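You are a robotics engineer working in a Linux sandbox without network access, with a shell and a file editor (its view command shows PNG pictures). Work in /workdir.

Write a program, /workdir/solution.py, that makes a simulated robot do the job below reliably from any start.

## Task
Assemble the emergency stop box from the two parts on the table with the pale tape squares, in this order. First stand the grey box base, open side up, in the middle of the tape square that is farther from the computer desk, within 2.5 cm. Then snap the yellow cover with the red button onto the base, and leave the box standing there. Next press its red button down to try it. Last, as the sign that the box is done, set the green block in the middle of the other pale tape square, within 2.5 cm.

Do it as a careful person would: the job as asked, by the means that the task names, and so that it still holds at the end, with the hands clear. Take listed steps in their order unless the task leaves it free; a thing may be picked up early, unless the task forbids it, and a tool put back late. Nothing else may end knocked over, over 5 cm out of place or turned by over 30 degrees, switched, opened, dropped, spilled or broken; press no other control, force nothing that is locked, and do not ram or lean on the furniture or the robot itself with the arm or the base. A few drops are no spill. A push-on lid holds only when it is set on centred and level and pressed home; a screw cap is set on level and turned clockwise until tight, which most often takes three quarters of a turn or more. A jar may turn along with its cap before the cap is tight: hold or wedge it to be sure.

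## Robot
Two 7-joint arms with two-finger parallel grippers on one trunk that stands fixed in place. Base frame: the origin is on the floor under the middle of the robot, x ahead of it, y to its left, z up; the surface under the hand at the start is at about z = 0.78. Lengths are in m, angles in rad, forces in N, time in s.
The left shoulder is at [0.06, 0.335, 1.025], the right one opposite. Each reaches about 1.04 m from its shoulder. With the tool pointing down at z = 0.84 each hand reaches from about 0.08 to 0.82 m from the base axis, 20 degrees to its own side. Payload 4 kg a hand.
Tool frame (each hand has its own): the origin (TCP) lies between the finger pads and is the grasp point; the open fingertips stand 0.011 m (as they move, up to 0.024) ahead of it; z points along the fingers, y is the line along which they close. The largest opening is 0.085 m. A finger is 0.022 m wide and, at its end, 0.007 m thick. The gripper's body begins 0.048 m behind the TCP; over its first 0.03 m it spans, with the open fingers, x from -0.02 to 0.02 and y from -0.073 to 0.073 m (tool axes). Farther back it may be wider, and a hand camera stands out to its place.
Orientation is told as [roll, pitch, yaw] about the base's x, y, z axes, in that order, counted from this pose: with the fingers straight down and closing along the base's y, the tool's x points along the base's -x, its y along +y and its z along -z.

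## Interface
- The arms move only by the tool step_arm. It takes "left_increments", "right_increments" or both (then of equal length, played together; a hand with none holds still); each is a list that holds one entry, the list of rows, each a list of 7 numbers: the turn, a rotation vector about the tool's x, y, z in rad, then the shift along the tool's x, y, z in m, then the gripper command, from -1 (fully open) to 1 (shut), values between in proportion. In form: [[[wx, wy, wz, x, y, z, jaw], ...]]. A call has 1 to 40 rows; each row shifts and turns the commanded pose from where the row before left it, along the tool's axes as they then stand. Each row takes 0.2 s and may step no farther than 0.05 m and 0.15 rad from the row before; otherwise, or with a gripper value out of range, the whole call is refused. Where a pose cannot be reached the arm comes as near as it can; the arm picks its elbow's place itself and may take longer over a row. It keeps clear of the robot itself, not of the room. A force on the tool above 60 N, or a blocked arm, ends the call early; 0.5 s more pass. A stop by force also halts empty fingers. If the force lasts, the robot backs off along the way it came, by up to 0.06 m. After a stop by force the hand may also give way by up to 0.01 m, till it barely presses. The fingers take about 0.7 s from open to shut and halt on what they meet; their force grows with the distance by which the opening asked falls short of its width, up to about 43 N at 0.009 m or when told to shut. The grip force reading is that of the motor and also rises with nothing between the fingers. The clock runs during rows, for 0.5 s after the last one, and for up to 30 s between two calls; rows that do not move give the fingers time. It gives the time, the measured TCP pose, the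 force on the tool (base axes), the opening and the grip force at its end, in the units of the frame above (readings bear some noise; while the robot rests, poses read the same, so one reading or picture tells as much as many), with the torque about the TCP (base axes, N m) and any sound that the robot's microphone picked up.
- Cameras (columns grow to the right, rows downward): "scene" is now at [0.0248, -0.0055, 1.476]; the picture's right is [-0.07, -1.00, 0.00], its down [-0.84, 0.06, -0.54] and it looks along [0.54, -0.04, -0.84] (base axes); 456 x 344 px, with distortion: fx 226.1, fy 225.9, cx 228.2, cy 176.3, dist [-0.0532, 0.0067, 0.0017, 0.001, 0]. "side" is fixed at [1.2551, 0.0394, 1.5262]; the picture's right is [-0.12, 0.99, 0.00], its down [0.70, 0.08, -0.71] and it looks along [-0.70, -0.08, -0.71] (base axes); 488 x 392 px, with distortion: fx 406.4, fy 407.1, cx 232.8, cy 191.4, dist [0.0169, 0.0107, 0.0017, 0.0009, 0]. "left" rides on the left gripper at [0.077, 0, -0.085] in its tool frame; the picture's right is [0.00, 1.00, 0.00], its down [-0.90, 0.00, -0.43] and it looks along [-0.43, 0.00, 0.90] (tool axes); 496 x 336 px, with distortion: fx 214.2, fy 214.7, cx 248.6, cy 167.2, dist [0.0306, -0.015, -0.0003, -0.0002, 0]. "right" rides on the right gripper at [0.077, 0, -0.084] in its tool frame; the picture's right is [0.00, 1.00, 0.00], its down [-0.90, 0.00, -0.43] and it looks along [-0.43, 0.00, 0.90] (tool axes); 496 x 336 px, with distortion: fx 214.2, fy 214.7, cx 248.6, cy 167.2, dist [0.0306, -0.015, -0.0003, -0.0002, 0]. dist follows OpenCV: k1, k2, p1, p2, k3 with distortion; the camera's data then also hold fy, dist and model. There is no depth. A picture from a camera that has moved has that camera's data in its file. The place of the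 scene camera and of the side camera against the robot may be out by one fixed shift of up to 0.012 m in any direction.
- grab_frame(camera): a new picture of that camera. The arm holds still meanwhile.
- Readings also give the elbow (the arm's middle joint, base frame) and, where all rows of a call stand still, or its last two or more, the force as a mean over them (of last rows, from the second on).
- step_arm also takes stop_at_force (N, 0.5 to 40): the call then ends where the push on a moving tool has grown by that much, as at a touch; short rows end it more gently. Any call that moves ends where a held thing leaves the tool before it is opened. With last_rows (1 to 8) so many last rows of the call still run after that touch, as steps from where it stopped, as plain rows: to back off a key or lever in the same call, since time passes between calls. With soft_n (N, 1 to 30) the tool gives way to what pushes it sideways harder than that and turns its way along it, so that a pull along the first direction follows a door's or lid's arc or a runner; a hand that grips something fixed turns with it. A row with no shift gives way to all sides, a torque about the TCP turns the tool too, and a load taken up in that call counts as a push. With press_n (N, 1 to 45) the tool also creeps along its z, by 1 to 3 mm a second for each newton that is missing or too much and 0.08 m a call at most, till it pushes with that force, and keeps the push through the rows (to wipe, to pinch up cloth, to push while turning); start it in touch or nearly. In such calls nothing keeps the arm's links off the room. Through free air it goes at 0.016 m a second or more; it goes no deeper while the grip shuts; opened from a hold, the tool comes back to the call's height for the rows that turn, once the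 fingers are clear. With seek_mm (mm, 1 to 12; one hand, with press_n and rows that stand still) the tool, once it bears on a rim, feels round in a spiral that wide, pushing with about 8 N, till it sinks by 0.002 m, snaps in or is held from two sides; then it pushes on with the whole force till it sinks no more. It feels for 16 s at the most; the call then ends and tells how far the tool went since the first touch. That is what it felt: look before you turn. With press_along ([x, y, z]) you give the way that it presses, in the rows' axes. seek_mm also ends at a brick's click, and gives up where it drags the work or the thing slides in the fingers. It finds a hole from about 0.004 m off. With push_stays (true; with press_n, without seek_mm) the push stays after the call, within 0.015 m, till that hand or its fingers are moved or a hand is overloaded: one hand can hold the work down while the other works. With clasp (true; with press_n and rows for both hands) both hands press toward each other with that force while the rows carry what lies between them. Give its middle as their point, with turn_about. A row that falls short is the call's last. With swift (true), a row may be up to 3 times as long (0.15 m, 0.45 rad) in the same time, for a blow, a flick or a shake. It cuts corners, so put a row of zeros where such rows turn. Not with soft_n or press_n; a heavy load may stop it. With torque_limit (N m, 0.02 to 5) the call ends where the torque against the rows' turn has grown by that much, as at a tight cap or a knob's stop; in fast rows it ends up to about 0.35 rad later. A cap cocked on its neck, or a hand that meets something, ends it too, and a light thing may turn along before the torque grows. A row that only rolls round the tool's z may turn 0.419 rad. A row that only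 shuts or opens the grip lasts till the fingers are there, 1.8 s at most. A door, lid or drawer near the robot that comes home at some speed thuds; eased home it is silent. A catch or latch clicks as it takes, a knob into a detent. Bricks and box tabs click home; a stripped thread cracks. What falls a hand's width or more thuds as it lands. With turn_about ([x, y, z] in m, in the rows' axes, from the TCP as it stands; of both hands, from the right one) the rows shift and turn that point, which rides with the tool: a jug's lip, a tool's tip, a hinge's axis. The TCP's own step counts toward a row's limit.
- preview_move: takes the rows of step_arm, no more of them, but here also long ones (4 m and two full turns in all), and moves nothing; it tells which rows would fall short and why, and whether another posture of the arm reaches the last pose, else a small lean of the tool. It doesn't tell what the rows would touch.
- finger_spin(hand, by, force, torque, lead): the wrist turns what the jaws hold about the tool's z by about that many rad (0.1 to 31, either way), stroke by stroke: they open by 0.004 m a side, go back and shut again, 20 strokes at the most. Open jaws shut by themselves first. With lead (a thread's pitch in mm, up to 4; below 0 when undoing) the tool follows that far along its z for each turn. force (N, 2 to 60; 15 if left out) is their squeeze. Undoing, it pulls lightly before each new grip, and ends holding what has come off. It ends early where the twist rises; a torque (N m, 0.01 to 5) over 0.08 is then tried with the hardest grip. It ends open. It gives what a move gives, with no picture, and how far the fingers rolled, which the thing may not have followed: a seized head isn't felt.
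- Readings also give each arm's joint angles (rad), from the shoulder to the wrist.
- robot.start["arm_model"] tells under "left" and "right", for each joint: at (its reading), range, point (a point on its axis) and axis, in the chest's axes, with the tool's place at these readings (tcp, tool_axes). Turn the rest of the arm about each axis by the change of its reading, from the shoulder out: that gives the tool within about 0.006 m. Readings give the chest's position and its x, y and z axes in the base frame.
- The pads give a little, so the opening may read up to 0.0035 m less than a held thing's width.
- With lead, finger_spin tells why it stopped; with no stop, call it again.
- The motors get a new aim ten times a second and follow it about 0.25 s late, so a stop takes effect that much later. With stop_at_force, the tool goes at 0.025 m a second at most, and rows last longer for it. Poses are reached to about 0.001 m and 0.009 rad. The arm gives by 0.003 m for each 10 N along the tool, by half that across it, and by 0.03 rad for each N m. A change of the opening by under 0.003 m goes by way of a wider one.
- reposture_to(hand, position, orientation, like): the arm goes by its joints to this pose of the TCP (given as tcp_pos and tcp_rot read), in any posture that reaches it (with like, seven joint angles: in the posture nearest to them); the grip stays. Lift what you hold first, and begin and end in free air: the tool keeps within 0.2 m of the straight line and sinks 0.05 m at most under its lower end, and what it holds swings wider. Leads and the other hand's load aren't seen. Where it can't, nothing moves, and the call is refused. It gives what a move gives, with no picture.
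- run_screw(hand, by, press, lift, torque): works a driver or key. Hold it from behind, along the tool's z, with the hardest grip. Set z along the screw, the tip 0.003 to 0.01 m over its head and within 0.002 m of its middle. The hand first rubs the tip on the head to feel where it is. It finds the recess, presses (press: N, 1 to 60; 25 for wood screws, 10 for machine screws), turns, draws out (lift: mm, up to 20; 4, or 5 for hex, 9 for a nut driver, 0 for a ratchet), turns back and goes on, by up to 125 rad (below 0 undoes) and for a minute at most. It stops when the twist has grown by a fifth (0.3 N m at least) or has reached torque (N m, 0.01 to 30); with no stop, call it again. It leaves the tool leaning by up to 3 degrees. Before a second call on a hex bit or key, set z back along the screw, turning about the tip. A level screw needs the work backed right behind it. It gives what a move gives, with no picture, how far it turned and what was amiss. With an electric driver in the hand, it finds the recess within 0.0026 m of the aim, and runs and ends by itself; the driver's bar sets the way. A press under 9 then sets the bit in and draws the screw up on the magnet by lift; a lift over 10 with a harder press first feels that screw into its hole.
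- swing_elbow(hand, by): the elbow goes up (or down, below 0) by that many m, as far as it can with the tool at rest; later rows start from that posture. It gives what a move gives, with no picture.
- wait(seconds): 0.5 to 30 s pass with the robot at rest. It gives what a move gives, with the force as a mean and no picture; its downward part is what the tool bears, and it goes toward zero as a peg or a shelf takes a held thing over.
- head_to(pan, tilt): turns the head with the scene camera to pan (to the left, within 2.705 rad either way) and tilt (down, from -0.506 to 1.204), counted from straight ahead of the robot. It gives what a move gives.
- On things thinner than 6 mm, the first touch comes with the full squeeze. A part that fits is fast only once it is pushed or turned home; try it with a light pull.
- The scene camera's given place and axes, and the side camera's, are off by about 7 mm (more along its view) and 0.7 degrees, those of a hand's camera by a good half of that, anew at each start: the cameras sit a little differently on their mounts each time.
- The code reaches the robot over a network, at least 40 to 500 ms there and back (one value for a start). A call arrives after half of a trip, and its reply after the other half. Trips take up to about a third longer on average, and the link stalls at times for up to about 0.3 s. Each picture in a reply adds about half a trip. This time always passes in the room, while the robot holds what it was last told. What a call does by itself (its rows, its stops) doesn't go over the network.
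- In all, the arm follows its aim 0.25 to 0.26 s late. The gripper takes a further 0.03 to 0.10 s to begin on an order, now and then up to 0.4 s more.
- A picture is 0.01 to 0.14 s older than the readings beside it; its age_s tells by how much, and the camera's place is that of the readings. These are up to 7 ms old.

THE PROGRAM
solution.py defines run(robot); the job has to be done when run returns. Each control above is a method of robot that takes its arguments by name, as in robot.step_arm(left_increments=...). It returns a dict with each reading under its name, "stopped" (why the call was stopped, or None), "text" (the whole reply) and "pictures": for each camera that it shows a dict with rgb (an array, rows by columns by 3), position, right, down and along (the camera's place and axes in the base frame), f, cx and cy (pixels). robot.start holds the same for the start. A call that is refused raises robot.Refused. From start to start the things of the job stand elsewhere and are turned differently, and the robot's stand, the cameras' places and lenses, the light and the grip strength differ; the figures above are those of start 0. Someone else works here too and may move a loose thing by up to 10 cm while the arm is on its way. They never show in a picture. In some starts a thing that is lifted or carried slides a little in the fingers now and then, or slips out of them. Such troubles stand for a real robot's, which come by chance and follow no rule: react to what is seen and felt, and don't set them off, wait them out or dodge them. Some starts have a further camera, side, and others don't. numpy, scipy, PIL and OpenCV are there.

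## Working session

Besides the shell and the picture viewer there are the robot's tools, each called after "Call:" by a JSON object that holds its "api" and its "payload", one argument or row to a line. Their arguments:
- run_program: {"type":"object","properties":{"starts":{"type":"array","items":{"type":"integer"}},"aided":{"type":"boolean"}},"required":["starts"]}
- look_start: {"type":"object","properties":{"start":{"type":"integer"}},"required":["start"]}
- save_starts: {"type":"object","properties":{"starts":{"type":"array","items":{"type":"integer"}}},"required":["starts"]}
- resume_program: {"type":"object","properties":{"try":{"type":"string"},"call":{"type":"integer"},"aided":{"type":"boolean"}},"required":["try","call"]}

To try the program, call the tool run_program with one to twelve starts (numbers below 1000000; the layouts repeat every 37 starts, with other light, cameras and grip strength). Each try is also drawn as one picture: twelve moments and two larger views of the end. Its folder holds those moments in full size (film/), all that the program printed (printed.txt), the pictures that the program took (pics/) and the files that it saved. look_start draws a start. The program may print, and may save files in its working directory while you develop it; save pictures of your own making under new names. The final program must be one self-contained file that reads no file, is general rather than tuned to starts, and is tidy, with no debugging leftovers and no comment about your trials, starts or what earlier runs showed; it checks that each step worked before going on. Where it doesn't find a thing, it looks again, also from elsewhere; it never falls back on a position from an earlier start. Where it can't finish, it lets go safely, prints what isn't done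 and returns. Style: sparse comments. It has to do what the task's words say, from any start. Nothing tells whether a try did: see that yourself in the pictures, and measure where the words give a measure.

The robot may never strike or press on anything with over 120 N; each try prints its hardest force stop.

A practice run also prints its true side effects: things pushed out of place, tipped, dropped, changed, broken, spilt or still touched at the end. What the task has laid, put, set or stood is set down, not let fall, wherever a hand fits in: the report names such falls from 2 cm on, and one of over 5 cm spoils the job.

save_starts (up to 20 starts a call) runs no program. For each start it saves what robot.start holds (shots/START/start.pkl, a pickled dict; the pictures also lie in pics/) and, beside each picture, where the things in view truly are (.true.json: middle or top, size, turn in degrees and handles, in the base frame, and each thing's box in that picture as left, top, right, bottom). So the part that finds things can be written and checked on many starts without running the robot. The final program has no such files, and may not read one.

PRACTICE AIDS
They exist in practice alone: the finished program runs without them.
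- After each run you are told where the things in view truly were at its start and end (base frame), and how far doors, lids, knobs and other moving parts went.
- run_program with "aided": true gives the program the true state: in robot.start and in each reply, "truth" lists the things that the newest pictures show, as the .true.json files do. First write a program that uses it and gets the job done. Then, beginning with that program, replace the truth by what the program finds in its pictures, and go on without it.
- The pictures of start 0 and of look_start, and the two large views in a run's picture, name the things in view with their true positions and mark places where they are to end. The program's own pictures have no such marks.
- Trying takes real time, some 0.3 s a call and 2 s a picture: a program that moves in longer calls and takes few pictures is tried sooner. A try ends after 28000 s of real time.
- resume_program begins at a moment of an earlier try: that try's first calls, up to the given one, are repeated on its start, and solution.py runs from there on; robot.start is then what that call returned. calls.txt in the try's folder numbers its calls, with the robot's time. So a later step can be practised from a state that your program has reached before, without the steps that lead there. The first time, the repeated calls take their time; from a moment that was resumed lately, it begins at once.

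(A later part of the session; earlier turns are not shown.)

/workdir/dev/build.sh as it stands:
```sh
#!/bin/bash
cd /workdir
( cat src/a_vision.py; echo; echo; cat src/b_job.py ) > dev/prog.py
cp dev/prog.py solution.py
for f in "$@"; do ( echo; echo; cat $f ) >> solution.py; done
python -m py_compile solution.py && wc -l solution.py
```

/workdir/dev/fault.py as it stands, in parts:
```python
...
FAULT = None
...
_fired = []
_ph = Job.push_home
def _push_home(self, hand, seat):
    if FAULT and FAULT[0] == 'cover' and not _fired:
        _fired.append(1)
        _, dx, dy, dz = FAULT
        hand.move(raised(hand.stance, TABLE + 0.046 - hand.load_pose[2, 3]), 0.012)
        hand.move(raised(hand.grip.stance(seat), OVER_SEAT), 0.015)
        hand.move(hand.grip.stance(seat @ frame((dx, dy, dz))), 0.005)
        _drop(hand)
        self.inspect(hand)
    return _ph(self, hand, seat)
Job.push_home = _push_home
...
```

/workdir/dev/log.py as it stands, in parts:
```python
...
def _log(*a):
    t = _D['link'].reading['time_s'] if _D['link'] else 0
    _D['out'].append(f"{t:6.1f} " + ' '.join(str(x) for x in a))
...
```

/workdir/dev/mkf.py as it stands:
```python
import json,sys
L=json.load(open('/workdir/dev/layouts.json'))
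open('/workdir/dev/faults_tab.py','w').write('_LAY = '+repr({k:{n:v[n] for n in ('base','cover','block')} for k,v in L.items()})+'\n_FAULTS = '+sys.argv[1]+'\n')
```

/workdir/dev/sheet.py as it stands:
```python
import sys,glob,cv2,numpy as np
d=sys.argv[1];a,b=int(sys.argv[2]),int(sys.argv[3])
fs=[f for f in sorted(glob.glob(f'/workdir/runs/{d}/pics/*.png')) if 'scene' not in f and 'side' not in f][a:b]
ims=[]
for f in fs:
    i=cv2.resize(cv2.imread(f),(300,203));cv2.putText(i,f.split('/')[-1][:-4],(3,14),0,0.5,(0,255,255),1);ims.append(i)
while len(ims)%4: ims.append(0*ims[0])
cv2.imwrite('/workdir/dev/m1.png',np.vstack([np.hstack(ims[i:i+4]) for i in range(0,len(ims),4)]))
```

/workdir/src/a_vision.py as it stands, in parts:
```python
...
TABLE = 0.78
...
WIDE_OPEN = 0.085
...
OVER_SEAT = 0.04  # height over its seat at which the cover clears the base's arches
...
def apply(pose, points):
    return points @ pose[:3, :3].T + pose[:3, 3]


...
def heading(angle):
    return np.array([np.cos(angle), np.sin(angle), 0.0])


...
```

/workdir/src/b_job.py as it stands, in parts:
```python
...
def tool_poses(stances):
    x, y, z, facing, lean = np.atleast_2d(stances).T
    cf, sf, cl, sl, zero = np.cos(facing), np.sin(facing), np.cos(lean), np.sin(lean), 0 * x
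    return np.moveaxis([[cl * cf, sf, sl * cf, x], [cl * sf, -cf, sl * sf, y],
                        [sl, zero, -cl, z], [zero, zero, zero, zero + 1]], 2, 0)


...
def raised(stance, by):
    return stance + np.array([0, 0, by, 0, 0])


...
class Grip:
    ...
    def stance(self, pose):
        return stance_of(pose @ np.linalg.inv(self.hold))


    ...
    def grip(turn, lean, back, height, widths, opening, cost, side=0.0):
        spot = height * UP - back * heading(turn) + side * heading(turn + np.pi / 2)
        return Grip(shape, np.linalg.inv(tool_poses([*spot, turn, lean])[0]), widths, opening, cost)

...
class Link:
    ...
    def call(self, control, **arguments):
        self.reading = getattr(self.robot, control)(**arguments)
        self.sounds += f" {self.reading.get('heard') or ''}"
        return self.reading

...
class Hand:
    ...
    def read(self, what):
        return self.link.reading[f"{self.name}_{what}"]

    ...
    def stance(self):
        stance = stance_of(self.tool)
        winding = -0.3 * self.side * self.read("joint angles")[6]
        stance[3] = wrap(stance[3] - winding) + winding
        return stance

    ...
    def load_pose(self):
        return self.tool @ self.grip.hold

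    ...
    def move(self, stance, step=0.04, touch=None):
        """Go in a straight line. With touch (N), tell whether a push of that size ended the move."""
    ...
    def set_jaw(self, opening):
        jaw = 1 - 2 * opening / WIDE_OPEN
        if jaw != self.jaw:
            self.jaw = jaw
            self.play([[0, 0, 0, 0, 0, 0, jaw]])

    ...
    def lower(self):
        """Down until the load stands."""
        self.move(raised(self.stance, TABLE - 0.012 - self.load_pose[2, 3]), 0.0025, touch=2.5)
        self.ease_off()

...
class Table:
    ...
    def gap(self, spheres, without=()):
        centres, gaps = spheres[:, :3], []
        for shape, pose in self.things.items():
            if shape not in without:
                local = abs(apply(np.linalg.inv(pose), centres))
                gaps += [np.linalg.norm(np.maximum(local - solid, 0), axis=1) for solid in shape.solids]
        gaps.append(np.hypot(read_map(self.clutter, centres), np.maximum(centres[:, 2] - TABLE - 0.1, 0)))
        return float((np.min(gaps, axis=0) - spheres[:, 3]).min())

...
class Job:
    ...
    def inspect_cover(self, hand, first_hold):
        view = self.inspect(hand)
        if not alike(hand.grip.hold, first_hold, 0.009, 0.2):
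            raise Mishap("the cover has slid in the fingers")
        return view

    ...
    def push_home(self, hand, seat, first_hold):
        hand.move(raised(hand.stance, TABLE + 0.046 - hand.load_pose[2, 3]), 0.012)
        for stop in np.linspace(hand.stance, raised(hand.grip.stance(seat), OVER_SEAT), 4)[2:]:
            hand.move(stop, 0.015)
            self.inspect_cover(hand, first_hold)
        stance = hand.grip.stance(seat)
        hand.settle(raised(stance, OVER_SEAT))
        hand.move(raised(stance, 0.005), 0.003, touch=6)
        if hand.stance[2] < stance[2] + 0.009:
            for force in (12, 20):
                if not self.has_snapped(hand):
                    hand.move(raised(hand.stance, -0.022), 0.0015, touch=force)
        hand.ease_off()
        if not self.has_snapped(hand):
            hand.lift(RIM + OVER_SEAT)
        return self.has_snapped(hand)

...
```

```bash
cd /workdir && python3 - <<'EOF'
p='dev/fault.py';s=open(p).read()
s=s.replace("def _push_home(self, hand, seat):\n","""def _jaw(hand, opening, rows=1):
    hand.link.call('step_arm', **{f'{hand.name}_increments': [[[0, 0, 0, 0, 0, 0, 1 - 2 * opening / WIDE_OPEN]] * rows]})
def _push_home(self, hand, seat, first_hold):
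    if FAULT and FAULT[0] == 'droop' and not _fired:
        _fired.append(1)
        _, up, loose, share = FAULT
        here = hand.stance
        hand.lower(); hand.set_jaw(0.085); hand.move(raised(hand.stance, up), 0.005); hand.set_jaw(0)
        hand.move(raised(here, TABLE + 0.046 - (tool_poses(here)[0] @ hand.grip.hold)[2, 3] + (0.02 if share else 0)), 0.005)
        if share:
            end = raised(hand.grip.stance(seat), OVER_SEAT + 0.02)
            hand.move(hand.stance + share * (end - hand.stance), 0.01)
        if loose:
            _jaw(hand, loose, 3); _jaw(hand, 0, 3)
        _log('FAULT droop', hand.opening)
""")
s=s.replace("return _ph(self, hand, seat)","return _ph(self, hand, seat, first_hold)")
open(p,'w').write(s)
EOF
python3 dev/mkf.py "{18:('droop',0.018,0.0752,0),0:('droop',0.018,0.0752,0),10:('droop',0.02,0.0756,0),14:('droop',0.016,0.0748,0),13:('droop',0.018,0.0756,0.6),17:('droop',0.018,0.0752,1.0)}" && dev/build.sh dev/log.py dev/faults_tab.py dev/fault.py
```

```text
1498 solution.py
```

Call:
{"api": "run_program", "payload": {
  "starts": [18,0,10,14,13,17],
  "aided": true
}}

```text
start 18: the program ran to its end; ended at 340 s after 271 calls; force stops 0; side effects: none; picture: runs/025_start18/film.png
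truly, at the start (base frame, m): switch box base middle [0.8, 0.181, 0.802], turned 106.0 degrees; near tape square top [0.831, -0.163, 0.78], turned 0.0 degrees; red stop button middle [0.67, -0.22, 0.845], slid to 0.0 (shut 0.0, open 0.004); green wooden block middle [0.592, 0.199, 0.797], turned 64.0 degrees; far tape square top [0.668, 0.145, 0.78], turned 0.0 degrees; switch box cover middle [0.67, -0.22, 0.803], turned 0.0 degrees
truly, at the end (base frame, m): switch box base middle [0.83, -0.16, 0.802], turned 67.0 degrees; near tape square top [0.831, -0.163, 0.78], turned 0.0 degrees; red stop button middle [0.83, -0.16, 0.859], slid to 0.0044 (shut 0.0, open 0.004); green wooden block middle [0.67, 0.148, 0.797], turned 0.0 degrees; far tape square top [0.668, 0.145, 0.78], turned 0.0 degrees; orange wooden block middle [0.627, -0.556, 0.802], turned -7.0 degrees; yellow wooden block middle [0.625, -0.626, 0.802], turned 4.0 degrees; white wooden block middle [0.691, -0.554, 0.802], turned 5.0 degrees; block tray middle [0.705, -0.59, 0.793], turned 0.0 degrees
truly, parts that move: red stop button slides from 0 (shut) to 4 (open) mm: 0 at the start, 0 to 4.5 on the way, 4.4 at the end; contact actuator slides from 0 (shut) to 4 (open) mm: -0 at the start, -0 to 3.5 on the way, 3.4 at the end; pendant enabling bar slides from 0 (shut) to 2 (open) mm: -0 at the start, -0 to -0 on the way, -0 at the end
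layout 18 ('droop', 0.018, 0.0752, 0)
 100.3 PRINT Trying again: the base is not between the fingers
 218.5 PRINT Trying again: the cover is not held as it should be
 340.1 PRINT The job is done.

start 0: the program ran to its end; ended at 461 s after 352 calls; force stops 0; side effects: none; picture: runs/025_start0/film.png
truly, at the start (base frame, m): switch box base middle [0.518, -0.04, 0.802], turned -148.0 degrees; near tape square top [0.731, -0.213, 0.78], turned 0.0 degrees; red stop button middle [0.57, -0.27, 0.845], slid to 0.0 (shut 0.0, open 0.004); green wooden block middle [0.899, 0.188, 0.797], turned -136.0 degrees; far tape square top [0.568, 0.095, 0.78], turned 0.0 degrees; contact actuator middle [0.518, -0.04, 0.808], slid to -0.0 (shut 0.0, open 0.004); switch box cover middle [0.57, -0.27, 0.803], turned 0.0 degrees
truly, at the end (base frame, m): switch box base middle [0.726, -0.209, 0.802], turned -113.0 degrees; near tape square top [0.731, -0.213, 0.78], turned 0.0 degrees; red stop button middle [0.726, -0.209, 0.859], slid to 0.0044 (shut 0.0, open 0.004); green wooden block middle [0.568, 0.098, 0.797], turned 169.0 degrees; far tape square top [0.568, 0.095, 0.78], turned 0.0 degrees; orange wooden block middle [0.527, -0.606, 0.802], turned -7.0 degrees; white wooden block middle [0.591, -0.604, 0.802], turned 5.0 degrees; yellow wooden block middle [0.525, -0.676, 0.802], turned 4.0 degrees; block tray middle [0.605, -0.64, 0.793], turned 0.0 degrees; yellow wooden block middle [0.76, -0.515, 0.797], turned 22.0 degrees; switch box cover middle [0.726, -0.209, 0.822], turned 67.0 degrees
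truly, parts that move: red stop button slides from 0 (shut) to 4 (open) mm: 0 at the start, 0 to 4.5 on the way, 4.4 at the end; contact actuator slides from 0 (shut) to 4 (open) mm: -0 at the start, -0 to 3.5 on the way, 3.4 at the end; pendant enabling bar slides from 0 (shut) to 2 (open) mm: -0 at the start, -0 to -0 on the way, -0 at the end
layout 0 ('droop', 0.018, 0.0752, 0)
 103.4 PRINT Trying again: the fingers met something on their way to the base
 228.7 PRINT Trying again: the cover is not held as it should be
 460.7 PRINT The job is done.

start 10: the program ran to its end; ended at 433 s after 330 calls; force stops 0; side effects: none; picture: runs/025_start10/film.png
truly, at the start (base frame, m): switch box base middle [0.727, 0.186, 0.802], turned 107.0 degrees; near tape square top [0.831, -0.063, 0.78], turned 0.0 degrees; red stop button middle [0.67, -0.12, 0.845], slid to 0.0 (shut 0.0, open 0.004); green wooden block middle [0.706, 0.335, 0.797], turned -75.0 degrees; far tape square top [0.668, 0.245, 0.78], turned 0.0 degrees; switch box cover middle [0.67, -0.12, 0.803], turned 0.0 degrees; contact actuator middle [0.727, 0.186, 0.808], slid to -0.0 (shut 0.0, open 0.004)
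truly, at the end (base frame, m): switch box base middle [0.831, -0.059, 0.802], turned 90.0 degrees; near tape square top [0.831, -0.063, 0.78], turned 0.0 degrees; red stop button middle [0.831, -0.059, 0.859], slid to 0.0044 (shut 0.0, open 0.004); green wooden block middle [0.669, 0.246, 0.797], turned -60.0 degrees; far tape square top [0.668, 0.245, 0.78], turned 0.0 degrees; orange wooden block middle [0.627, -0.456, 0.802], turned -7.0 degrees; yellow wooden block middle [0.625, -0.526, 0.802], turned 4.0 degrees; white wooden block middle [0.691, -0.454, 0.802], turned 5.0 degrees; block tray middle [0.705, -0.49, 0.793], turned 0.0 degrees
truly, parts that move: red stop button slides from 0 (shut) to 4 (open) mm: 0 at the start, 0 to 4.5 on the way, 4.4 at the end; contact actuator slides from 0 (shut) to 4 (open) mm: -0 at the start, -0 to 3.5 on the way, 3.4 at the end; pendant enabling bar slides from 0 (shut) to 2 (open) mm: -0 at the start, -0 to -0 on the way, -0 at the end
layout 10 ('droop', 0.02, 0.0756, 0)
 175.1 PRINT Trying again: the cover is not held as it should be
 299.3 PRINT Trying again: the cover has slid in the fingers
 432.5 PRINT The job is done.

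start 14: the program ran to its end; ended at 438 s after 334 calls; force stops 0; side effects: none; picture: runs/025_start14/film.png
truly, at the start (base frame, m): switch box base middle [0.628, 0.039, 0.802], turned 160.0 degrees; near tape square top [0.881, -0.113, 0.78], turned 0.0 degrees; red stop button middle [0.72, -0.17, 0.845], slid to 0.0 (shut 0.0, open 0.004); green wooden block middle [0.903, 0.185, 0.797], turned -53.0 degrees; far tape square top [0.718, 0.195, 0.78], turned 0.0 degrees; contact actuator middle [0.628, 0.039, 0.808], slid to -0.0 (shut 0.0, open 0.004); switch box cover middle [0.72, -0.17, 0.803], turned 0.0 degrees
truly, at the end (base frame, m): switch box base middle [0.881, -0.11, 0.802], turned 113.0 degrees; near tape square top [0.881, -0.113, 0.78], turned 0.0 degrees; red stop button middle [0.881, -0.11, 0.859], slid to 0.0045 (shut 0.0, open 0.004); green wooden block middle [0.717, 0.2, 0.797], turned -45.0 degrees; far tape square top [0.718, 0.195, 0.78], turned 0.0 degrees; orange wooden block middle [0.677, -0.506, 0.802], turned -7.0 degrees; yellow wooden block middle [0.675, -0.576, 0.802], turned 4.0 degrees; white wooden block middle [0.741, -0.504, 0.802], turned 5.0 degrees; block tray middle [0.755, -0.54, 0.793], turned 0.0 degrees
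truly, parts that move: red stop button slides from 0 (shut) to 4 (open) mm: 0 at the start, 0 to 4.5 on the way, 4.5 at the end; contact actuator slides from 0 (shut) to 4 (open) mm: -0 at the start, -0 to 3.5 on the way, 3.4 at the end; pendant speed key slides from 0 (shut) to 2 (open) mm: -0 at the start, -0 to -0 on the way, -0 at the end; pendant enabling bar slides from 0 (shut) to 2 (open) mm: -0 at the start, -0 to -0 on the way, -0 at the end
layout 14 ('droop', 0.016, 0.0748, 0)
 176.1 PRINT Trying again: the cover is not held as it should be
 298.0 PRINT Trying again: the cover has slid in the fingers
 438.0 PRINT The job is done.

start 13: the program ran to its end; ended at 419 s after 287 calls; force stops 0; side effects: none; picture: runs/025_start13/film.png
truly, at the start (base frame, m): switch box base middle [0.552, 0.058, 0.802], turned 132.0 degrees; near tape square top [0.781, -0.113, 0.78], turned 0.0 degrees; red stop button middle [0.62, -0.17, 0.845], slid to 0.0 (shut 0.0, open 0.004); green wooden block middle [0.944, 0.209, 0.797], turned 43.0 degrees; far tape square top [0.618, 0.195, 0.78], turned 0.0 degrees; contact actuator middle [0.552, 0.058, 0.808], slid to -0.0 (shut 0.0, open 0.004); switch box cover middle [0.62, -0.17, 0.803], turned 0.0 degrees
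truly, at the end (base frame, m): switch box base middle [0.783, -0.105, 0.802], turned 90.0 degrees; near tape square top [0.781, -0.113, 0.78], turned 0.0 degrees; red stop button middle [0.783, -0.105, 0.859], slid to 0.0044 (shut 0.0, open 0.004); green wooden block middle [0.619, 0.196, 0.797], turned 4.0 degrees; far tape square top [0.618, 0.195, 0.78], turned 0.0 degrees; orange wooden block middle [0.577, -0.506, 0.802], turned -7.0 degrees; yellow wooden block middle [0.575, -0.576, 0.802], turned 4.0 degrees; white wooden block middle [0.641, -0.504, 0.802], turned 5.0 degrees; block tray middle [0.655, -0.54, 0.793], turned 0.0 degrees; yellow wooden block middle [0.81, -0.415, 0.797], turned 22.0 degrees
truly, parts that move: red stop button slides from 0 (shut) to 4 (open) mm: 0 at the start, 0 to 4.5 on the way, 4.4 at the end; contact actuator slides from 0 (shut) to 4 (open) mm: -0 at the start, -0 to 3.5 on the way, 3.4 at the end; pendant enabling bar slides from 0 (shut) to 2 (open) mm: -0 at the start, -0 to -0 on the way, -0 at the end; pendant stop button slides from 0 (shut) to 4 (open) mm: 0 at the start, 0 to 0 on the way, 0 at the end; pendant store key slides from 0 (shut) to 2 (open) mm: -0 at the start, -0 to -0 on the way, -0 at the end
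layout 13 ('droop', 0.018, 0.0756, 0.6)
 184.2 PRINT Trying again: stopped in row 3 (right hand): the arm was blocked; the commanded pose is now the measured one
 419.1 PRINT The job is done.

start 17: the program ran to its end; ended at 487 s after 360 calls; force stops 0; side effects: none; picture: runs/025_start17/film.png
truly, at the start (base frame, m): switch box base middle [0.849, 0.1, 0.802], turned -71.0 degrees; near tape square top [0.781, -0.163, 0.78], turned 0.0 degrees; red stop button middle [0.62, -0.22, 0.845], slid to 0.0 (shut 0.0, open 0.004); green wooden block middle [0.758, 0.006, 0.797], turned -43.0 degrees; far tape square top [0.618, 0.145, 0.78], turned 0.0 degrees; switch box cover middle [0.62, -0.22, 0.803], turned 0.0 degrees; blue wooden block middle [0.917, 0.238, 0.937], turned -1.0 degrees; contact actuator middle [0.849, 0.1, 0.808], slid to -0.0 (shut 0.0, open 0.004); orange wooden block middle [0.577, -0.556, 0.802], turned -7.0 degrees; red wooden block middle [0.917, 0.238, 0.902], turned -6.0 degrees; white wooden block middle [0.641, -0.554, 0.802], turned 5.0 degrees; red wooden block middle [0.916, 0.238, 0.867], turned -8.0 degrees
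truly, at the end (base frame, m): switch box base middle [0.776, -0.16, 0.802], turned -110.0 degrees; near tape square top [0.781, -0.163, 0.78], turned 0.0 degrees; red stop button middle [0.776, -0.16, 0.859], slid to 0.0044 (shut 0.0, open 0.004); green wooden block middle [0.62, 0.148, 0.797], turned 15.0 degrees; far tape square top [0.618, 0.145, 0.78], turned 0.0 degrees; orange wooden block middle [0.577, -0.556, 0.802], turned -7.0 degrees; white wooden block middle [0.641, -0.554, 0.802], turned 5.0 degrees; yellow wooden block middle [0.575, -0.626, 0.802], turned 4.0 degrees; block tray middle [0.655, -0.59, 0.793], turned 0.0 degrees; yellow wooden block middle [0.81, -0.465, 0.797], turned 22.0 degrees
truly, parts that move: red stop button slides from 0 (shut) to 4 (open) mm: 0 at the start, 0 to 4.5 on the way, 4.4 at the end; contact actuator slides from 0 (shut) to 4 (open) mm: -0 at the start, -0 to 3.5 on the way, 3.4 at the end; pendant enabling bar slides from 0 (shut) to 2 (open) mm: -0 at the start, -0 to -0 on the way, -0 at the end; pendant speed key slides from 0 (shut) to 2 (open) mm: -0 at the start, -0 to -0 on the way, -0 at the end
layout 17 ('droop', 0.018, 0.0752, 1.0)
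 229.9 PRINT Trying again: the cover is not held as it should be
 242.3 PRINT Trying again: the base is not where it was
 486.4 PRINT The job is done.
```

```bash
cd /workdir && for s in 18 0 10 14 13 17; do echo == $s; awk '/FAULT droop/{f=1} f' runs/025_start$s/log.txt | grep -v "^ *[0-9.]* \(find \|park\|set_jaw\|fit_standing\|route\|preclose\|reposture\)" | grep -v "^ *\[" | sed 's/array//g; s/ q \[.*\] / /; s/ err \[[^]]*\]//' | awk '!(/fit_held/ && /slid \[ *-?[0-2]\.[0-9]* +-?[0-2]\.[0-9]* +-?[0-2]\.[0-9]* *\]/)' | cut -c1-165 | head -13; done; for s in 18 0 10 14 13 17; do python3 dev/paper.py 025_start$s | awk '$NF>0.93 && $6>0.135 && $7>0.135' | sed -n '1p;$p' | tr '\n' '|'; echo; done
```

```text
== 18
 214.2 FAULT droop 0.0
 218.5 fit_held cover #30 None
 218.5 PRINT Trying again: the cover is not held as it should be
 228.6 plan cover right [ 0.682 -0.224  0.815 -0.329  0.5  ] [ 0.812 -0.153  0.834 -0.399  0.5  ] 0.0
 237.9    move right 3 False [ 0.682 -0.225  0.813 -0.335  0.501] F [-0.9, -0.1, 0.2] None
 244.3 lift 0.018 [ 0.68  -0.224  0.833 -0.334  0.503]
 259.3    move right 6 False [ 0.811 -0.153  0.839 -0.401  0.504] F [-0.5, 0.0, -0.6] None
 262.2    move right 12 True [ 0.812 -0.152  0.835 -0.398  0.511] F [0.2, 0.5, 1.3] snap
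 263.2 push_home True
 281.0    move right 12 True [ 0.824 -0.159  0.905  0.     0.501] F [-0.5, 0.6, 1.6] click
 294.0 find_squares [0.669 0.148 0.   ]
 294.0 plan green block right [0.591 0.198 0.809 1.105 0.5  ] [0.667 0.148 0.809 0.    0.5  ] 0.0
 311.4    move right 3 False [0.591 0.197 0.81  1.146 0.499] F [0.1, -0.4, -0.7] None
== 0
 224.5 FAULT droop 0.0392
 228.7 fit_held cover #27 slid [-28.  -0.  32.] [0. 0. 0.] (([-0.4, -0.4,  7.8]), 'tilt', 0, [0.725, -0.168, 0.812]) 0.83
 228.7 PRINT Trying again: the cover is not held as it should be
 235.4 fit_perched False [ 0.73 -0.17  0.78] 1.0
 245.2 plan cover right [ 0.73  -0.17   0.856  0.253  0.5  ] [0.64  0.    0.856 0.785 0.5  ] 8.0
 250.3 fit_perched False [ 0.73 -0.17  0.78] 1.0
 256.1    move right 3 False [ 0.731 -0.171  0.854  0.252  0.499] F [0.4, 0.0, -0.5] None
 261.6 lift 0.018 [ 0.729 -0.171  0.875  0.246  0.501]
 264.0 fit_held cover #32 slid [ 4.3 -0.  -6.3] [0.001 0.006 0.004] (([ 0.7,  0.8, -0. ]), 'tilt', 0, [0.729, -0.171, 0.828]) 0.88
 267.1 fit_held cover #33 slid [-0.8 -0.  -4. ] [ 0.    -0.065 -0.001] (([-1. ,  0.4, -0.1]), 'tilt', 3, [0.717, -0.15, 0.832]) 0.88
 286.7    move right 2.5 True [ 0.638 -0.001  0.846  0.789  0.562] F [-1.2, 0.7, 1.8] None
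 287.8 lower 0.0004
 293.6 plan base right [ 0.705 -0.245  0.803 -0.529  0.5  ] [ 0.719 -0.206  0.803 -0.393  0.5  ] 0.0
== 10
 171.1 FAULT droop 0.0398
 175.1 fit_held cover #20 slid [-32.5  -0.   32. ] [-0.     0.025  0.   ] (([3.2, 0.8, 1. ]), 'tilt', 1, [0.81, -0.105, 0.81]) 0.85
 175.1 PRINT Trying again: the cover is not held as it should be
 181.8 fit_perched False [ 0.811 -0.106  0.78 ] 1.0
 186.7 plan cover right [ 0.811 -0.106  0.856  1.046  0.9  ] [0.6   0.    0.856 0.785 0.9  ] 8.4
 193.1 fit_perched False [ 0.812 -0.106  0.78 ] 1.0
 198.8    move right 3 False [ 0.812 -0.106  0.856  1.048  0.897] F [-0.6, 0.3, 0.1] None
 203.0 lift 0.018 [ 0.812 -0.106  0.874  1.048  0.897]
 213.7    move right 2.5 True [0.601 0.002 0.857 0.773 0.869] F [0.4, 0.2, -0.4] None
 214.8 lower 0.0009
 220.6 plan base right [ 0.801  0.017  0.803 -0.2    0.7  ] [ 0.818 -0.06   0.803  0.     0.7  ] 0.5999999999999999
 240.8    move right 3 False [ 0.802  0.018  0.803 -0.238  0.702] F [-0.4, -1.0, -0.9] None
 246.3 lift 0.018 [ 0.8    0.017  0.821 -0.236  0.702]
== 14
 172.2 FAULT droop 0.0395
 176.1 fit_held cover #21 slid [-29.   0.  39.] [0. 0. 0.] (([-1.3, -0.3, -2.7]), 'tilt', 0, [0.869, -0.153, 0.81]) 0.89
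 176.1 PRINT Trying again: the cover is not held as it should be
 183.0 fit_perched False [ 0.868 -0.154  0.78 ] 1.0
 186.8 plan cover right [ 0.868 -0.154  0.856  0.325  0.7  ] [ 0.6    0.     0.856 -0.     0.7  ] 8.2
 191.4 fit_perched False [ 0.868 -0.153  0.78 ] 1.0
 197.6    move right 3 False [ 0.868 -0.152  0.856  0.33   0.704] F [0.4, 0.1, 0.5] None
 202.3 lift 0.018 [ 0.869 -0.153  0.875  0.329  0.704]
 213.7    move right 2.5 True [ 0.599 -0.     0.857  0.003  0.696] F [-0.4, -0.9, -0.9] None
 214.8 lower -0.001
 220.8 plan base right [ 0.862 -0.074  0.803  0.316  0.6  ] [ 0.869 -0.113  0.803  0.262  0.6  ] 0.29999999999999993
 226.8 plan base right [ 0.838 -0.012  0.803 -0.254  0.7  ] [ 0.87  -0.114  0.803  0.393  0.7  ] 0.5999999999999999
 237.3    move right 3 False [ 0.837 -0.012  0.803 -0.254  0.696] F [0.4, 0.0, -0.3] None
== 13
 181.1 FAULT droop 0.0
 182.4    move right None False [ 0.749 -0.152  0.888 -0.     0.547] F [-8.2, -1.3, 31.6] click
 184.2    move! right [ 0.762 -0.13   0.887 -0.014  0.532] 0.0 stopped in row 3 (right hand): the arm was blocked; the commanded pose is now the measured one
 184.2 PRINT Trying again: stopped in row 3 (right hand): the arm was blocked; the commanded pose is now the measured one
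 190.5 fit_perched True [ 0.795 -0.127  0.784] 0.9689128269169889
 195.1 plan cover right [ 0.797 -0.146  0.858  0.902  0.685] [0.6   0.    0.856 0.785 0.5  ] 8.0
 200.8 fit_perched True [ 0.794 -0.126  0.786] 0.9657442574571544
 207.0    move right 3 False [ 0.795 -0.145  0.859  0.913  0.695] F [-0.1, -0.3, -0.1] None
 214.0 lift 0.059 [ 0.804 -0.133  0.914  0.92   0.497]
 225.8    move right 2.5 True [ 0.6   -0.001  0.862  0.78   0.471] F [0.8, 0.2, -1.2] None
 227.1 lower 0.0066
 232.9 plan base right [ 0.8   -0.066  0.803 -0.175  0.5  ] [ 0.768 -0.109  0.803  0.     0.5  ] 0.0
 246.3    move right 3 False [ 0.8   -0.068  0.802 -0.142  0.499] F [-0.1, -0.2, 0.5] None
== 17
 226.5 FAULT droop 0.0401
 227.8    move right None False [ 0.761 -0.152  0.882 -0.392  0.532] F [-2.1, -1.3, 25.0] click
 229.9 fit_held cover #31 slid [-33.5  -0.   33. ] [0. 0. 0.] (([ 0.7,  1. , -2.3]), 'tilt', 0, [0.767, -0.155, 0.822]) 0.91
 229.9 PRINT Trying again: the cover is not held as it should be
 234.1    move right None False [ 0.759 -0.153  0.88  -0.388  0.49 ] F [0.8, 0.2, -0.5] None
 238.1 fit_perched True [ 0.765 -0.154  0.795] 0.999921877034484
 242.3 PRINT Trying again: the base is not where it was
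 290.0    move right None False [ 0.5   -0.106  1.072  0.5    0.302] F [0.2, 0.2, 0.3] None
 296.3 plan cover right [ 0.772 -0.17   0.856 -0.385  0.5  ] [ 0.6    0.     0.856 -0.     0.5  ] 8.0
 310.6 fit_perched True [ 0.765 -0.155  0.795] 0.9999218922917632
 310.6 plan cover right [ 0.765 -0.154  0.871 -0.35   0.5  ] [ 0.6    0.     0.856 -0.     0.5  ] 8.0
 313.8 fit_perched True [ 0.766 -0.155  0.794] 0.9998437561034202
 319.1    move right 3 False [ 0.765 -0.154  0.869 -0.359  0.515] F [-0.1, -0.2, 0.3] None
000_right.png centre 0.913 -0.036 size 0.140 0.138 angle 0.0 fill 0.99|303_right.png centre 0.924 -0.036 size 0.144 0.144 angle 90.0 fill 0.99|
000_right.png centre 0.827 -0.090 size 0.146 0.144 angle 90.0 fill 1.00|389_right.png centre 0.827 -0.087 size 0.147 0.149 angle 3.8 fill 0.97|
019_left.png centre 0.925 0.058 size 0.142 0.144 angle 90.0 fill 0.95|019_left.png centre 0.925 0.058 size 0.142 0.144 angle 90.0 fill 0.95|
019_left.png centre 0.971 0.022 size 0.146 0.144 angle 90.0 fill 0.99|371_right.png centre 0.984 0.041 size 0.139 0.140 angle 28.6 fill 0.94|
000_right.png centre 0.879 0.014 size 0.150 0.148 angle 90.0 fill 0.97|322_right.png centre 0.885 0.042 size 0.151 0.153 angle 8.1 fill 0.96|
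031_right.png centre 0.871 -0.031 size 0.138 0.138 angle 90.0 fill 0.98|398_right.png centre 0.872 -0.032 size 0.144 0.144 angle 90.0 fill 0.96|
```

```bash
cd /workdir && for s in 14 10; do echo == $s; awk '/FAULT droop/{f=1} f' runs/025_start$s/log.txt | grep -v "^ *[0-9.]* \(park\|set_jaw\|preclose\|reposture\|fit_standing\)" | sed 's/array//g; s/ q \[.*\] / /; s/ err \[[^]]*\]//' | cut -c1-150 | head -28 | grep -v "fit_perched\|PRINT\|plan\| move "; done; python3 dev/sheet.py 025_start14 22 30
```

```text
== 14
 172.2 FAULT droop 0.0395
 176.1 fit_held cover #21 slid [-29.   0.  39.] [0. 0. 0.] (([-1.3, -0.3, -2.7]), 'tilt', 0, [0.869, -0.153, 0.81]) 0.89
 183.0 find cover #22 (([ 0. , -0.5, -0.7]), 'tilt', 0, [0.868, -0.153, 0.803]) 0.87
 183.0 find base #22 (([ 0.5, -1. , -0.8]), 'tilt', 0, [0.872, -0.071, 0.802]) 0.87
 183.0 route right 1 [ 0.821 -0.076  0.939 -0.     0.6  ]
 186.8 find base #23 (([-0.5,  0. ,  0. ]), 'tilt', 0, [0.872, -0.071, 0.802]) 0.93
 188.5 route right 1 [ 0.821 -0.17   0.915  0.325  0.7  ]
 191.4 find cover #24 (([ 0. , -0.5,  0.8]), 'tilt', 0, [0.868, -0.153, 0.803]) 0.84
 202.3 lift 0.018 [ 0.869 -0.153  0.875  0.329  0.704]
 202.3 route right 2 [ 0.6    0.     0.874 -0.     0.7  ] [[ 0.6    0.     0.875 -0.     0.7  ]
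 [ 0.6    0.     0.874 -0.     0.7  ]]
 209.5 fit_held cover #26 slid [-1.   0.   1.5] [0. 0. 0.] (([0.1, 0.3, 0.2]), 'tilt', 0, [0.6, 0.0, 0.82]) 0.9
 214.8 lower -0.001
 220.8 find cover #27 (([-1. , -0.5,  0. ]), 'tilt', 0, [0.6, 0.0, 0.803]) 0.93
 220.8 route right 1 [ 0.815 -0.09   0.915  0.316  0.6  ]
 226.8 find base #28 (([ 1. ,  0. , -1.5]), 'tilt', 0, [0.847, -0.014, 0.802]) 0.91
 226.8 route right 1 [ 0.79   0.001  0.915 -0.254  0.7  ]
 230.7 find base #29 (([ 0. ,  0. , -0.4]), 'tilt', 0, [0.847, -0.014, 0.802]) 0.95
 242.8 lift 0.018 [ 0.838 -0.013  0.821 -0.254  0.695]
== 10
 171.1 FAULT droop 0.0398
 175.1 fit_held cover #20 slid [-32.5  -0.   32. ] [-0.     0.025  0.   ] (([3.2, 0.8, 1. ]), 'tilt', 1, [0.81, -0.105, 0.81]) 0.85
 181.8 find cover #21 (([-1. ,  0. ,  0.2]), 'tilt', 0, [0.812, -0.106, 0.803]) 0.86
 181.8 find base #21 (([ 0. , -1.5, -0.4]), 'tilt', 0, [0.825, -0.022, 0.802]) 0.86
 181.8 route right 1 [ 0.789 -0.035  0.953  0.4    0.45 ]
 186.7 find base #22 (([ 0. ,  0. , -0.9]), 'tilt', 0, [0.825, -0.022, 0.802]) 0.93
 189.3 route right 1 [ 0.786 -0.149  0.915  1.046  0.9  ]
 193.1 find cover #23 (([-0.5,  0. ,  0.2]), 'tilt', 0, [0.812, -0.106, 0.803]) 0.8
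 203.0 lift 0.018 [ 0.812 -0.106  0.874  1.048  0.897]
 203.0 route right 2 [0.6   0.    0.874 0.785 0.9  ] [[ 0.812 -0.106  0.874  1.048  0.897]
 [ 0.6    0.     0.874  0.785  0.9  ]]
 209.1 fit_held cover #25 slid [0.1 0.7 1.3] [ 0.003  0.027 -0.013] (([0.8, 0.3, 0.7]), 'tilt', 0, [0.601, 0.0, 0.821]) 0.85
 209.1 find base #25 (([0. , 0. , 1.5]), 'tilt', 0, [0.811, 0.015, 0.802]) 0.88
 214.8 lower 0.0009
 220.6 find cover #26 (([0. , 0. , 0.7]), 'tilt', 0, [0.602, 0.002, 0.803]) 0.84
 228.4 route right 1 [ 0.752  0.027  0.915 -0.2    0.7  ]
 233.3 find base #27 (([ 0.5,  0. , -0.4]), 'tilt', 0, [0.811, 0.015, 0.802]) 0.94
 246.3 lift 0.018 [ 0.8    0.017  0.821 -0.236  0.702]
 246.3 route right 2 [ 0.818 -0.06   0.821  0.     0.7  ] [[ 0.8    0.017  0.821 -0.236  0.702]
 [ 0.818 -0.06   0.821  0.     0.7  ]]
```

View /workdir/dev/m1.png

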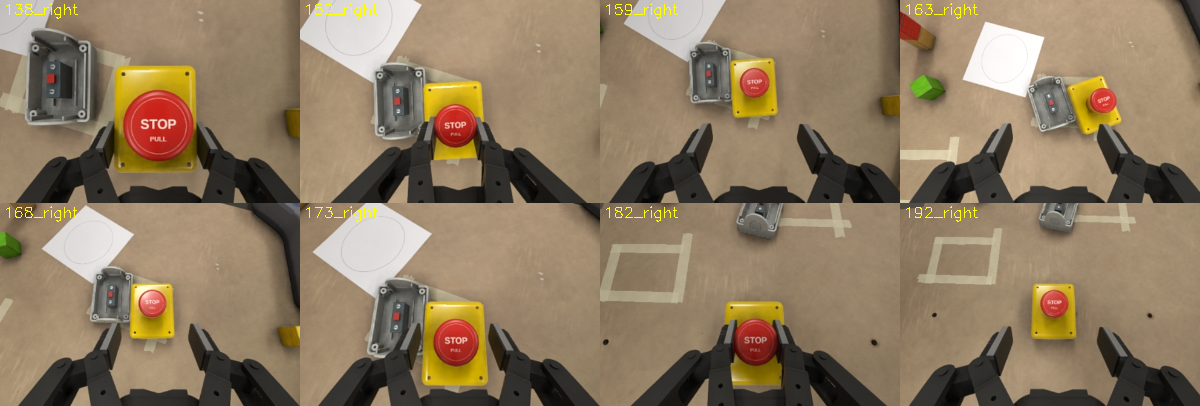

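```bash
cd /workdir && python3 - <<'EOF'
def rep(s,a,b):
    assert s.count(a)==1,(s.count(a),a)
    return s.replace(a,b)
p='src/b_job.py';s=open(p).read()
s=rep(s,'''                local = abs(apply(np.linalg.inv(pose), centres))
                gaps += [np.linalg.norm(np.maximum(local - solid, 0), axis=1) for solid in shape.solids]
''','''                beyond = abs(apply(np.linalg.inv(pose), centres)) - np.array(shape.solids)[:, None]
                gaps += list(np.linalg.norm(np.maximum(beyond, 0), axis=2) + np.minimum(beyond.max(axis=2), 0))
''')
s=rep(s,'''        for stop in np.linspace(hand.stance, raised(hand.grip.stance(seat), OVER_SEAT), 4)[2:]:
''','''        for stop in np.linspace(hand.stance, raised(hand.grip.stance(seat), OVER_SEAT), 5)[2:]:
''')
open(p,'w').write(s)
p='dev/fault.py';s=open(p).read()
a=s.index("        _, up, loose, share = FAULT");b=s.index("        _log('FAULT droop'")
s=s[:a]+'''        _, turn, share = FAULT
        here = hand.stance
        hand.lower(); st = hand.stance; c = hand.load_pose[:3, 3]; hand.set_jaw(0.085)
        hand.move(raised(st, 0.012), 0.005)
        hand.move(np.r_[c[:2] - 0.032 * heading(st[3])[:2], TABLE + 0.042, st[3], st[4] + turn], 0.005); hand.set_jaw(0)
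        hand.move(raised(hand.stance, 0.06), 0.005)
        end = raised(hand.grip.stance(seat), OVER_SEAT)
        hand.move(np.r_[here[:2], hand.stance[2], here[3:]], 0.005)
        hand.move(np.r_[here[:2], end[2], here[3:]], 0.005, touch=3)
        if share:
            hand.move(hand.stance + share * (end - hand.stance), 0.015)
            _log('FAULT droop', hand.opening)
            self.inspect_cover(hand, first_hold)
'''+s[b:]
open(p,'w').write(s)
EOF
python3 dev/mkf.py "{18:('droop',0.6,0.5),0:('droop',0.6,0.5),10:('droop',0.45,0),14:('droop',0.65,0.5),13:('droop',0.5,0.75),17:('droop',0.3,0.5)}" && dev/build.sh dev/log.py dev/faults_tab.py dev/fault.py
```

```text
1502 solution.py
```

Call:
{"api": "run_program", "payload": {
  "starts": [18,0,10,14,13,17],
  "aided": true
}}

```text
start 18: the program ran to its end; ended at 370 s after 296 calls; force stops 0; side effects: none; picture: runs/026_start18/film.png
truly, at the start (base frame, m): switch box base middle [0.8, 0.181, 0.802], turned 106.0 degrees; near tape square top [0.831, -0.163, 0.78], turned 0.0 degrees; red stop button middle [0.67, -0.22, 0.845], slid to 0.0 (shut 0.0, open 0.004); green wooden block middle [0.592, 0.199, 0.797], turned 64.0 degrees; far tape square top [0.668, 0.145, 0.78], turned 0.0 degrees; switch box cover middle [0.67, -0.22, 0.803], turned 0.0 degrees
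truly, at the end (base frame, m): switch box base middle [0.83, -0.159, 0.802], turned 75.0 degrees; near tape square top [0.831, -0.163, 0.78], turned 0.0 degrees; red stop button middle [0.83, -0.159, 0.859], slid to 0.0045 (shut 0.0, open 0.004); green wooden block middle [0.668, 0.147, 0.797], turned 30.0 degrees; far tape square top [0.668, 0.145, 0.78], turned 0.0 degrees; orange wooden block middle [0.627, -0.556, 0.802], turned -7.0 degrees; yellow wooden block middle [0.625, -0.626, 0.802], turned 4.0 degrees; white wooden block middle [0.691, -0.554, 0.802], turned 5.0 degrees; block tray middle [0.705, -0.59, 0.793], turned 0.0 degrees
truly, parts that move: red stop button slides from 0 (shut) to 4 (open) mm: 0 at the start, 0 to 4.5 on the way, 4.5 at the end; contact actuator slides from 0 (shut) to 4 (open) mm: -0 at the start, -0 to 3.5 on the way, 3.4 at the end; pendant enabling bar slides from 0 (shut) to 2 (open) mm: -0 at the start, -0 to -0 on the way, -0 at the end
layout 18 ('droop', 0.6, 0.5)
 181.0 PRINT Trying again: the cover has slid in the fingers
 370.2 PRINT The job is done.

start 0: the program ran to its end; ended at 390 s after 271 calls; force stops 0; side effects: none; picture: runs/026_start0/film.png
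truly, at the start (base frame, m): switch box base middle [0.518, -0.04, 0.802], turned -148.0 degrees; near tape square top [0.731, -0.213, 0.78], turned 0.0 degrees; red stop button middle [0.57, -0.27, 0.845], slid to 0.0 (shut 0.0, open 0.004); green wooden block middle [0.899, 0.188, 0.797], turned -136.0 degrees; far tape square top [0.568, 0.095, 0.78], turned 0.0 degrees; contact actuator middle [0.518, -0.04, 0.808], slid to -0.0 (shut 0.0, open 0.004); switch box cover middle [0.57, -0.27, 0.803], turned 0.0 degrees
truly, at the end (base frame, m): switch box base middle [0.73, -0.209, 0.802], turned -135.0 degrees; near tape square top [0.731, -0.213, 0.78], turned 0.0 degrees; red stop button middle [0.73, -0.209, 0.859], slid to 0.0044 (shut 0.0, open 0.004); green wooden block middle [0.567, 0.099, 0.797], turned 169.0 degrees; far tape square top [0.568, 0.095, 0.78], turned 0.0 degrees; orange wooden block middle [0.527, -0.606, 0.802], turned -7.0 degrees; white wooden block middle [0.591, -0.604, 0.802], turned 5.0 degrees; yellow wooden block middle [0.525, -0.676, 0.802], turned 4.0 degrees; block tray middle [0.605, -0.64, 0.793], turned 0.0 degrees; yellow wooden block middle [0.76, -0.515, 0.797], turned 22.0 degrees; switch box cover middle [0.73, -0.209, 0.822], turned 45.0 degrees
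truly, parts that move: red stop button slides from 0 (shut) to 4 (open) mm: 0 at the start, 0 to 4.5 on the way, 4.4 at the end; contact actuator slides from 0 (shut) to 4 (open) mm: -0 at the start, -0 to 3.5 on the way, 3.4 at the end; pendant enabling bar slides from 0 (shut) to 2 (open) mm: -0 at the start, -0 to -0 on the way, -0 at the end; pendant store key slides from 0 (shut) to 2 (open) mm: -0 at the start, -0 to -0 on the way, -0 at the end; pendant speed key slides from 0 (shut) to 2 (open) mm: -0 at the start, -0 to -0 on the way, -0 at the end; pendant run key slides from 0 (shut) to 2 (open) mm: -0 at the start, -0 to -0 on the way, -0 at the end; pendant home key slides from 0 (shut) to 2 (open) mm: -0 at the start, -0 to -0 on the way, -0 at the end; pendant clear key slides from 0 (shut) to 2 (open) mm: -0 at the start, -0 to -0 on the way, -0 at the end
layout 0 ('droop', 0.6, 0.5)
 187.7 PRINT Trying again: the cover has slid in the fingers
 390.3 PRINT The job is done.

start 10: the program ran to its end; ended at 372 s after 271 calls; force stops 0; side effects: none; picture: runs/026_start10/film.png
truly, at the start (base frame, m): switch box base middle [0.727, 0.186, 0.802], turned 107.0 degrees; near tape square top [0.831, -0.063, 0.78], turned 0.0 degrees; red stop button middle [0.67, -0.12, 0.845], slid to 0.0 (shut 0.0, open 0.004); green wooden block middle [0.706, 0.335, 0.797], turned -75.0 degrees; far tape square top [0.668, 0.245, 0.78], turned 0.0 degrees; switch box cover middle [0.67, -0.12, 0.803], turned 0.0 degrees; contact actuator middle [0.727, 0.186, 0.808], slid to -0.0 (shut 0.0, open 0.004)
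truly, at the end (base frame, m): switch box base middle [0.831, -0.06, 0.802], turned 83.0 degrees; near tape square top [0.831, -0.063, 0.78], turned 0.0 degrees; red stop button middle [0.831, -0.06, 0.859], slid to 0.0045 (shut 0.0, open 0.004); green wooden block middle [0.669, 0.246, 0.797], turned -60.0 degrees; far tape square top [0.668, 0.245, 0.78], turned 0.0 degrees; orange wooden block middle [0.627, -0.456, 0.802], turned -7.0 degrees; yellow wooden block middle [0.625, -0.526, 0.802], turned 4.0 degrees; white wooden block middle [0.691, -0.454, 0.802], turned 5.0 degrees; block tray middle [0.705, -0.49, 0.793], turned 0.0 degrees
truly, parts that move: red stop button slides from 0 (shut) to 4 (open) mm: 0 at the start, 0 to 4.5 on the way, 4.5 at the end; contact actuator slides from 0 (shut) to 4 (open) mm: -0 at the start, -0 to 3.5 on the way, 3.4 at the end; pendant enabling bar slides from 0 (shut) to 2 (open) mm: -0 at the start, -0 to -0 on the way, -0 at the end; pendant speed key slides from 0 (shut) to 2 (open) mm: -0 at the start, -0 to -0 on the way, -0 at the end; pendant store key slides from 0 (shut) to 2 (open) mm: -0 at the start, -0 to -0 on the way, -0 at the end; pendant home key slides from 0 (shut) to 2 (open) mm: -0 at the start, -0 to -0 on the way, -0 at the end
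layout 10 ('droop', 0.45, 0)
 180.6 PRINT Trying again: the cover has slid in the fingers
 372.0 PRINT The job is done.

start 14: the program ran to its end; ended at 457 s after 337 calls; force stops 0; side effects: none; picture: runs/026_start14/film.png
truly, at the start (base frame, m): switch box base middle [0.628, 0.039, 0.802], turned 160.0 degrees; near tape square top [0.881, -0.113, 0.78], turned 0.0 degrees; red stop button middle [0.72, -0.17, 0.845], slid to 0.0 (shut 0.0, open 0.004); green wooden block middle [0.903, 0.185, 0.797], turned -53.0 degrees; far tape square top [0.718, 0.195, 0.78], turned 0.0 degrees; contact actuator middle [0.628, 0.039, 0.808], slid to -0.0 (shut 0.0, open 0.004); switch box cover middle [0.72, -0.17, 0.803], turned 0.0 degrees
truly, at the end (base frame, m): switch box base middle [0.88, -0.112, 0.802], turned 90.0 degrees; near tape square top [0.881, -0.113, 0.78], turned 0.0 degrees; red stop button middle [0.88, -0.112, 0.859], slid to 0.0045 (shut 0.0, open 0.004); green wooden block middle [0.717, 0.196, 0.797], turned 15.0 degrees; far tape square top [0.718, 0.195, 0.78], turned 0.0 degrees; orange wooden block middle [0.677, -0.506, 0.802], turned -7.0 degrees; yellow wooden block middle [0.675, -0.576, 0.802], turned 4.0 degrees; white wooden block middle [0.741, -0.504, 0.802], turned 5.0 degrees; block tray middle [0.755, -0.54, 0.793], turned 0.0 degrees
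truly, parts that move: red stop button slides from 0 (shut) to 4 (open) mm: 0 at the start, 0 to 4.5 on the way, 4.5 at the end; contact actuator slides from 0 (shut) to 4 (open) mm: -0 at the start, -0 to 3.5 on the way, 3.4 at the end; pendant enabling bar slides from 0 (shut) to 2 (open) mm: -0 at the start, -0 to -0 on the way, -0 at the end
layout 14 ('droop', 0.65, 0.5)
 117.1 PRINT Trying again: the base is not held as it should be
 221.0 PRINT Trying again: the cover has slid in the fingers
 308.8 PRINT Trying again: the cover has slid in the fingers
 457.3 PRINT The job is done.

start 13: the program ran to its end; ended at 404 s after 268 calls; force stops 0; side effects: none; picture: runs/026_start13/film.png
truly, at the start (base frame, m): switch box base middle [0.552, 0.058, 0.802], turned 132.0 degrees; near tape square top [0.781, -0.113, 0.78], turned 0.0 degrees; red stop button middle [0.62, -0.17, 0.845], slid to 0.0 (shut 0.0, open 0.004); green wooden block middle [0.944, 0.209, 0.797], turned 43.0 degrees; far tape square top [0.618, 0.195, 0.78], turned 0.0 degrees; contact actuator middle [0.552, 0.058, 0.808], slid to -0.0 (shut 0.0, open 0.004); switch box cover middle [0.62, -0.17, 0.803], turned 0.0 degrees
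truly, at the end (base frame, m): switch box base middle [0.778, -0.108, 0.802], turned 68.0 degrees; near tape square top [0.781, -0.113, 0.78], turned 0.0 degrees; red stop button middle [0.778, -0.108, 0.859], slid to 0.0045 (shut 0.0, open 0.004); green wooden block middle [0.62, 0.196, 0.797], turned -12.0 degrees; far tape square top [0.618, 0.195, 0.78], turned 0.0 degrees; orange wooden block middle [0.577, -0.506, 0.802], turned -7.0 degrees; yellow wooden block middle [0.575, -0.576, 0.802], turned 4.0 degrees; white wooden block middle [0.641, -0.504, 0.802], turned 5.0 degrees; block tray middle [0.655, -0.54, 0.793], turned 0.0 degrees; yellow wooden block middle [0.81, -0.415, 0.797], turned 22.0 degrees
truly, parts that move: red stop button slides from 0 (shut) to 4 (open) mm: 0 at the start, 0 to 4.5 on the way, 4.5 at the end; contact actuator slides from 0 (shut) to 4 (open) mm: -0 at the start, -0 to 3.5 on the way, 3.4 at the end; pendant enabling bar slides from 0 (shut) to 2 (open) mm: -0 at the start, -0 to -0 on the way, -0 at the end; pendant store key slides from 0 (shut) to 2 (open) mm: -0 at the start, -0 to -0 on the way, -0 at the end; pendant speed key slides from 0 (shut) to 2 (open) mm: -0 at the start, -0 to -0 on the way, -0 at the end
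layout 13 ('droop', 0.5, 0.75)
 188.3 PRINT Trying again: the cover has slid in the fingers
 404.3 PRINT The job is done.

start 17: the program ran to its end; ended at 381 s after 290 calls; force stops 0; side effects: none; picture: runs/026_start17/film.png
truly, at the start (base frame, m): switch box base middle [0.849, 0.1, 0.802], turned -71.0 degrees; near tape square top [0.781, -0.163, 0.78], turned 0.0 degrees; red stop button middle [0.62, -0.22, 0.845], slid to 0.0 (shut 0.0, open 0.004); green wooden block middle [0.758, 0.006, 0.797], turned -43.0 degrees; far tape square top [0.618, 0.145, 0.78], turned 0.0 degrees; switch box cover middle [0.62, -0.22, 0.803], turned 0.0 degrees; blue wooden block middle [0.917, 0.238, 0.937], turned -1.0 degrees; contact actuator middle [0.849, 0.1, 0.808], slid to -0.0 (shut 0.0, open 0.004); orange wooden block middle [0.577, -0.556, 0.802], turned -7.0 degrees; red wooden block middle [0.917, 0.238, 0.902], turned -6.0 degrees; white wooden block middle [0.641, -0.554, 0.802], turned 5.0 degrees; red wooden block middle [0.916, 0.238, 0.867], turned -8.0 degrees
truly, at the end (base frame, m): switch box base middle [0.781, -0.16, 0.802], turned -113.0 degrees; near tape square top [0.781, -0.163, 0.78], turned 0.0 degrees; red stop button middle [0.781, -0.16, 0.859], slid to 0.0044 (shut 0.0, open 0.004); green wooden block middle [0.619, 0.15, 0.797], turned 15.0 degrees; far tape square top [0.618, 0.145, 0.78], turned 0.0 degrees; orange wooden block middle [0.577, -0.556, 0.802], turned -7.0 degrees; white wooden block middle [0.641, -0.554, 0.802], turned 5.0 degrees; yellow wooden block middle [0.575, -0.626, 0.802], turned 4.0 degrees; block tray middle [0.655, -0.59, 0.793], turned 0.0 degrees; yellow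 wooden block middle [0.81, -0.465, 0.797], turned 22.0 degrees
truly, parts that move: red stop button slides from 0 (shut) to 4 (open) mm: 0 at the start, 0 to 4.5 on the way, 4.4 at the end; contact actuator slides from 0 (shut) to 4 (open) mm: -0 at the start, -0 to 3.5 on the way, 3.4 at the end; pendant enabling bar slides from 0 (shut) to 2 (open) mm: -0 at the start, -0 to -0 on the way, -0 at the end
layout 17 ('droop', 0.3, 0.5)
 226.6 PRINT Trying again: the cover has slid in the fingers
 380.9 PRINT The job is done.
```

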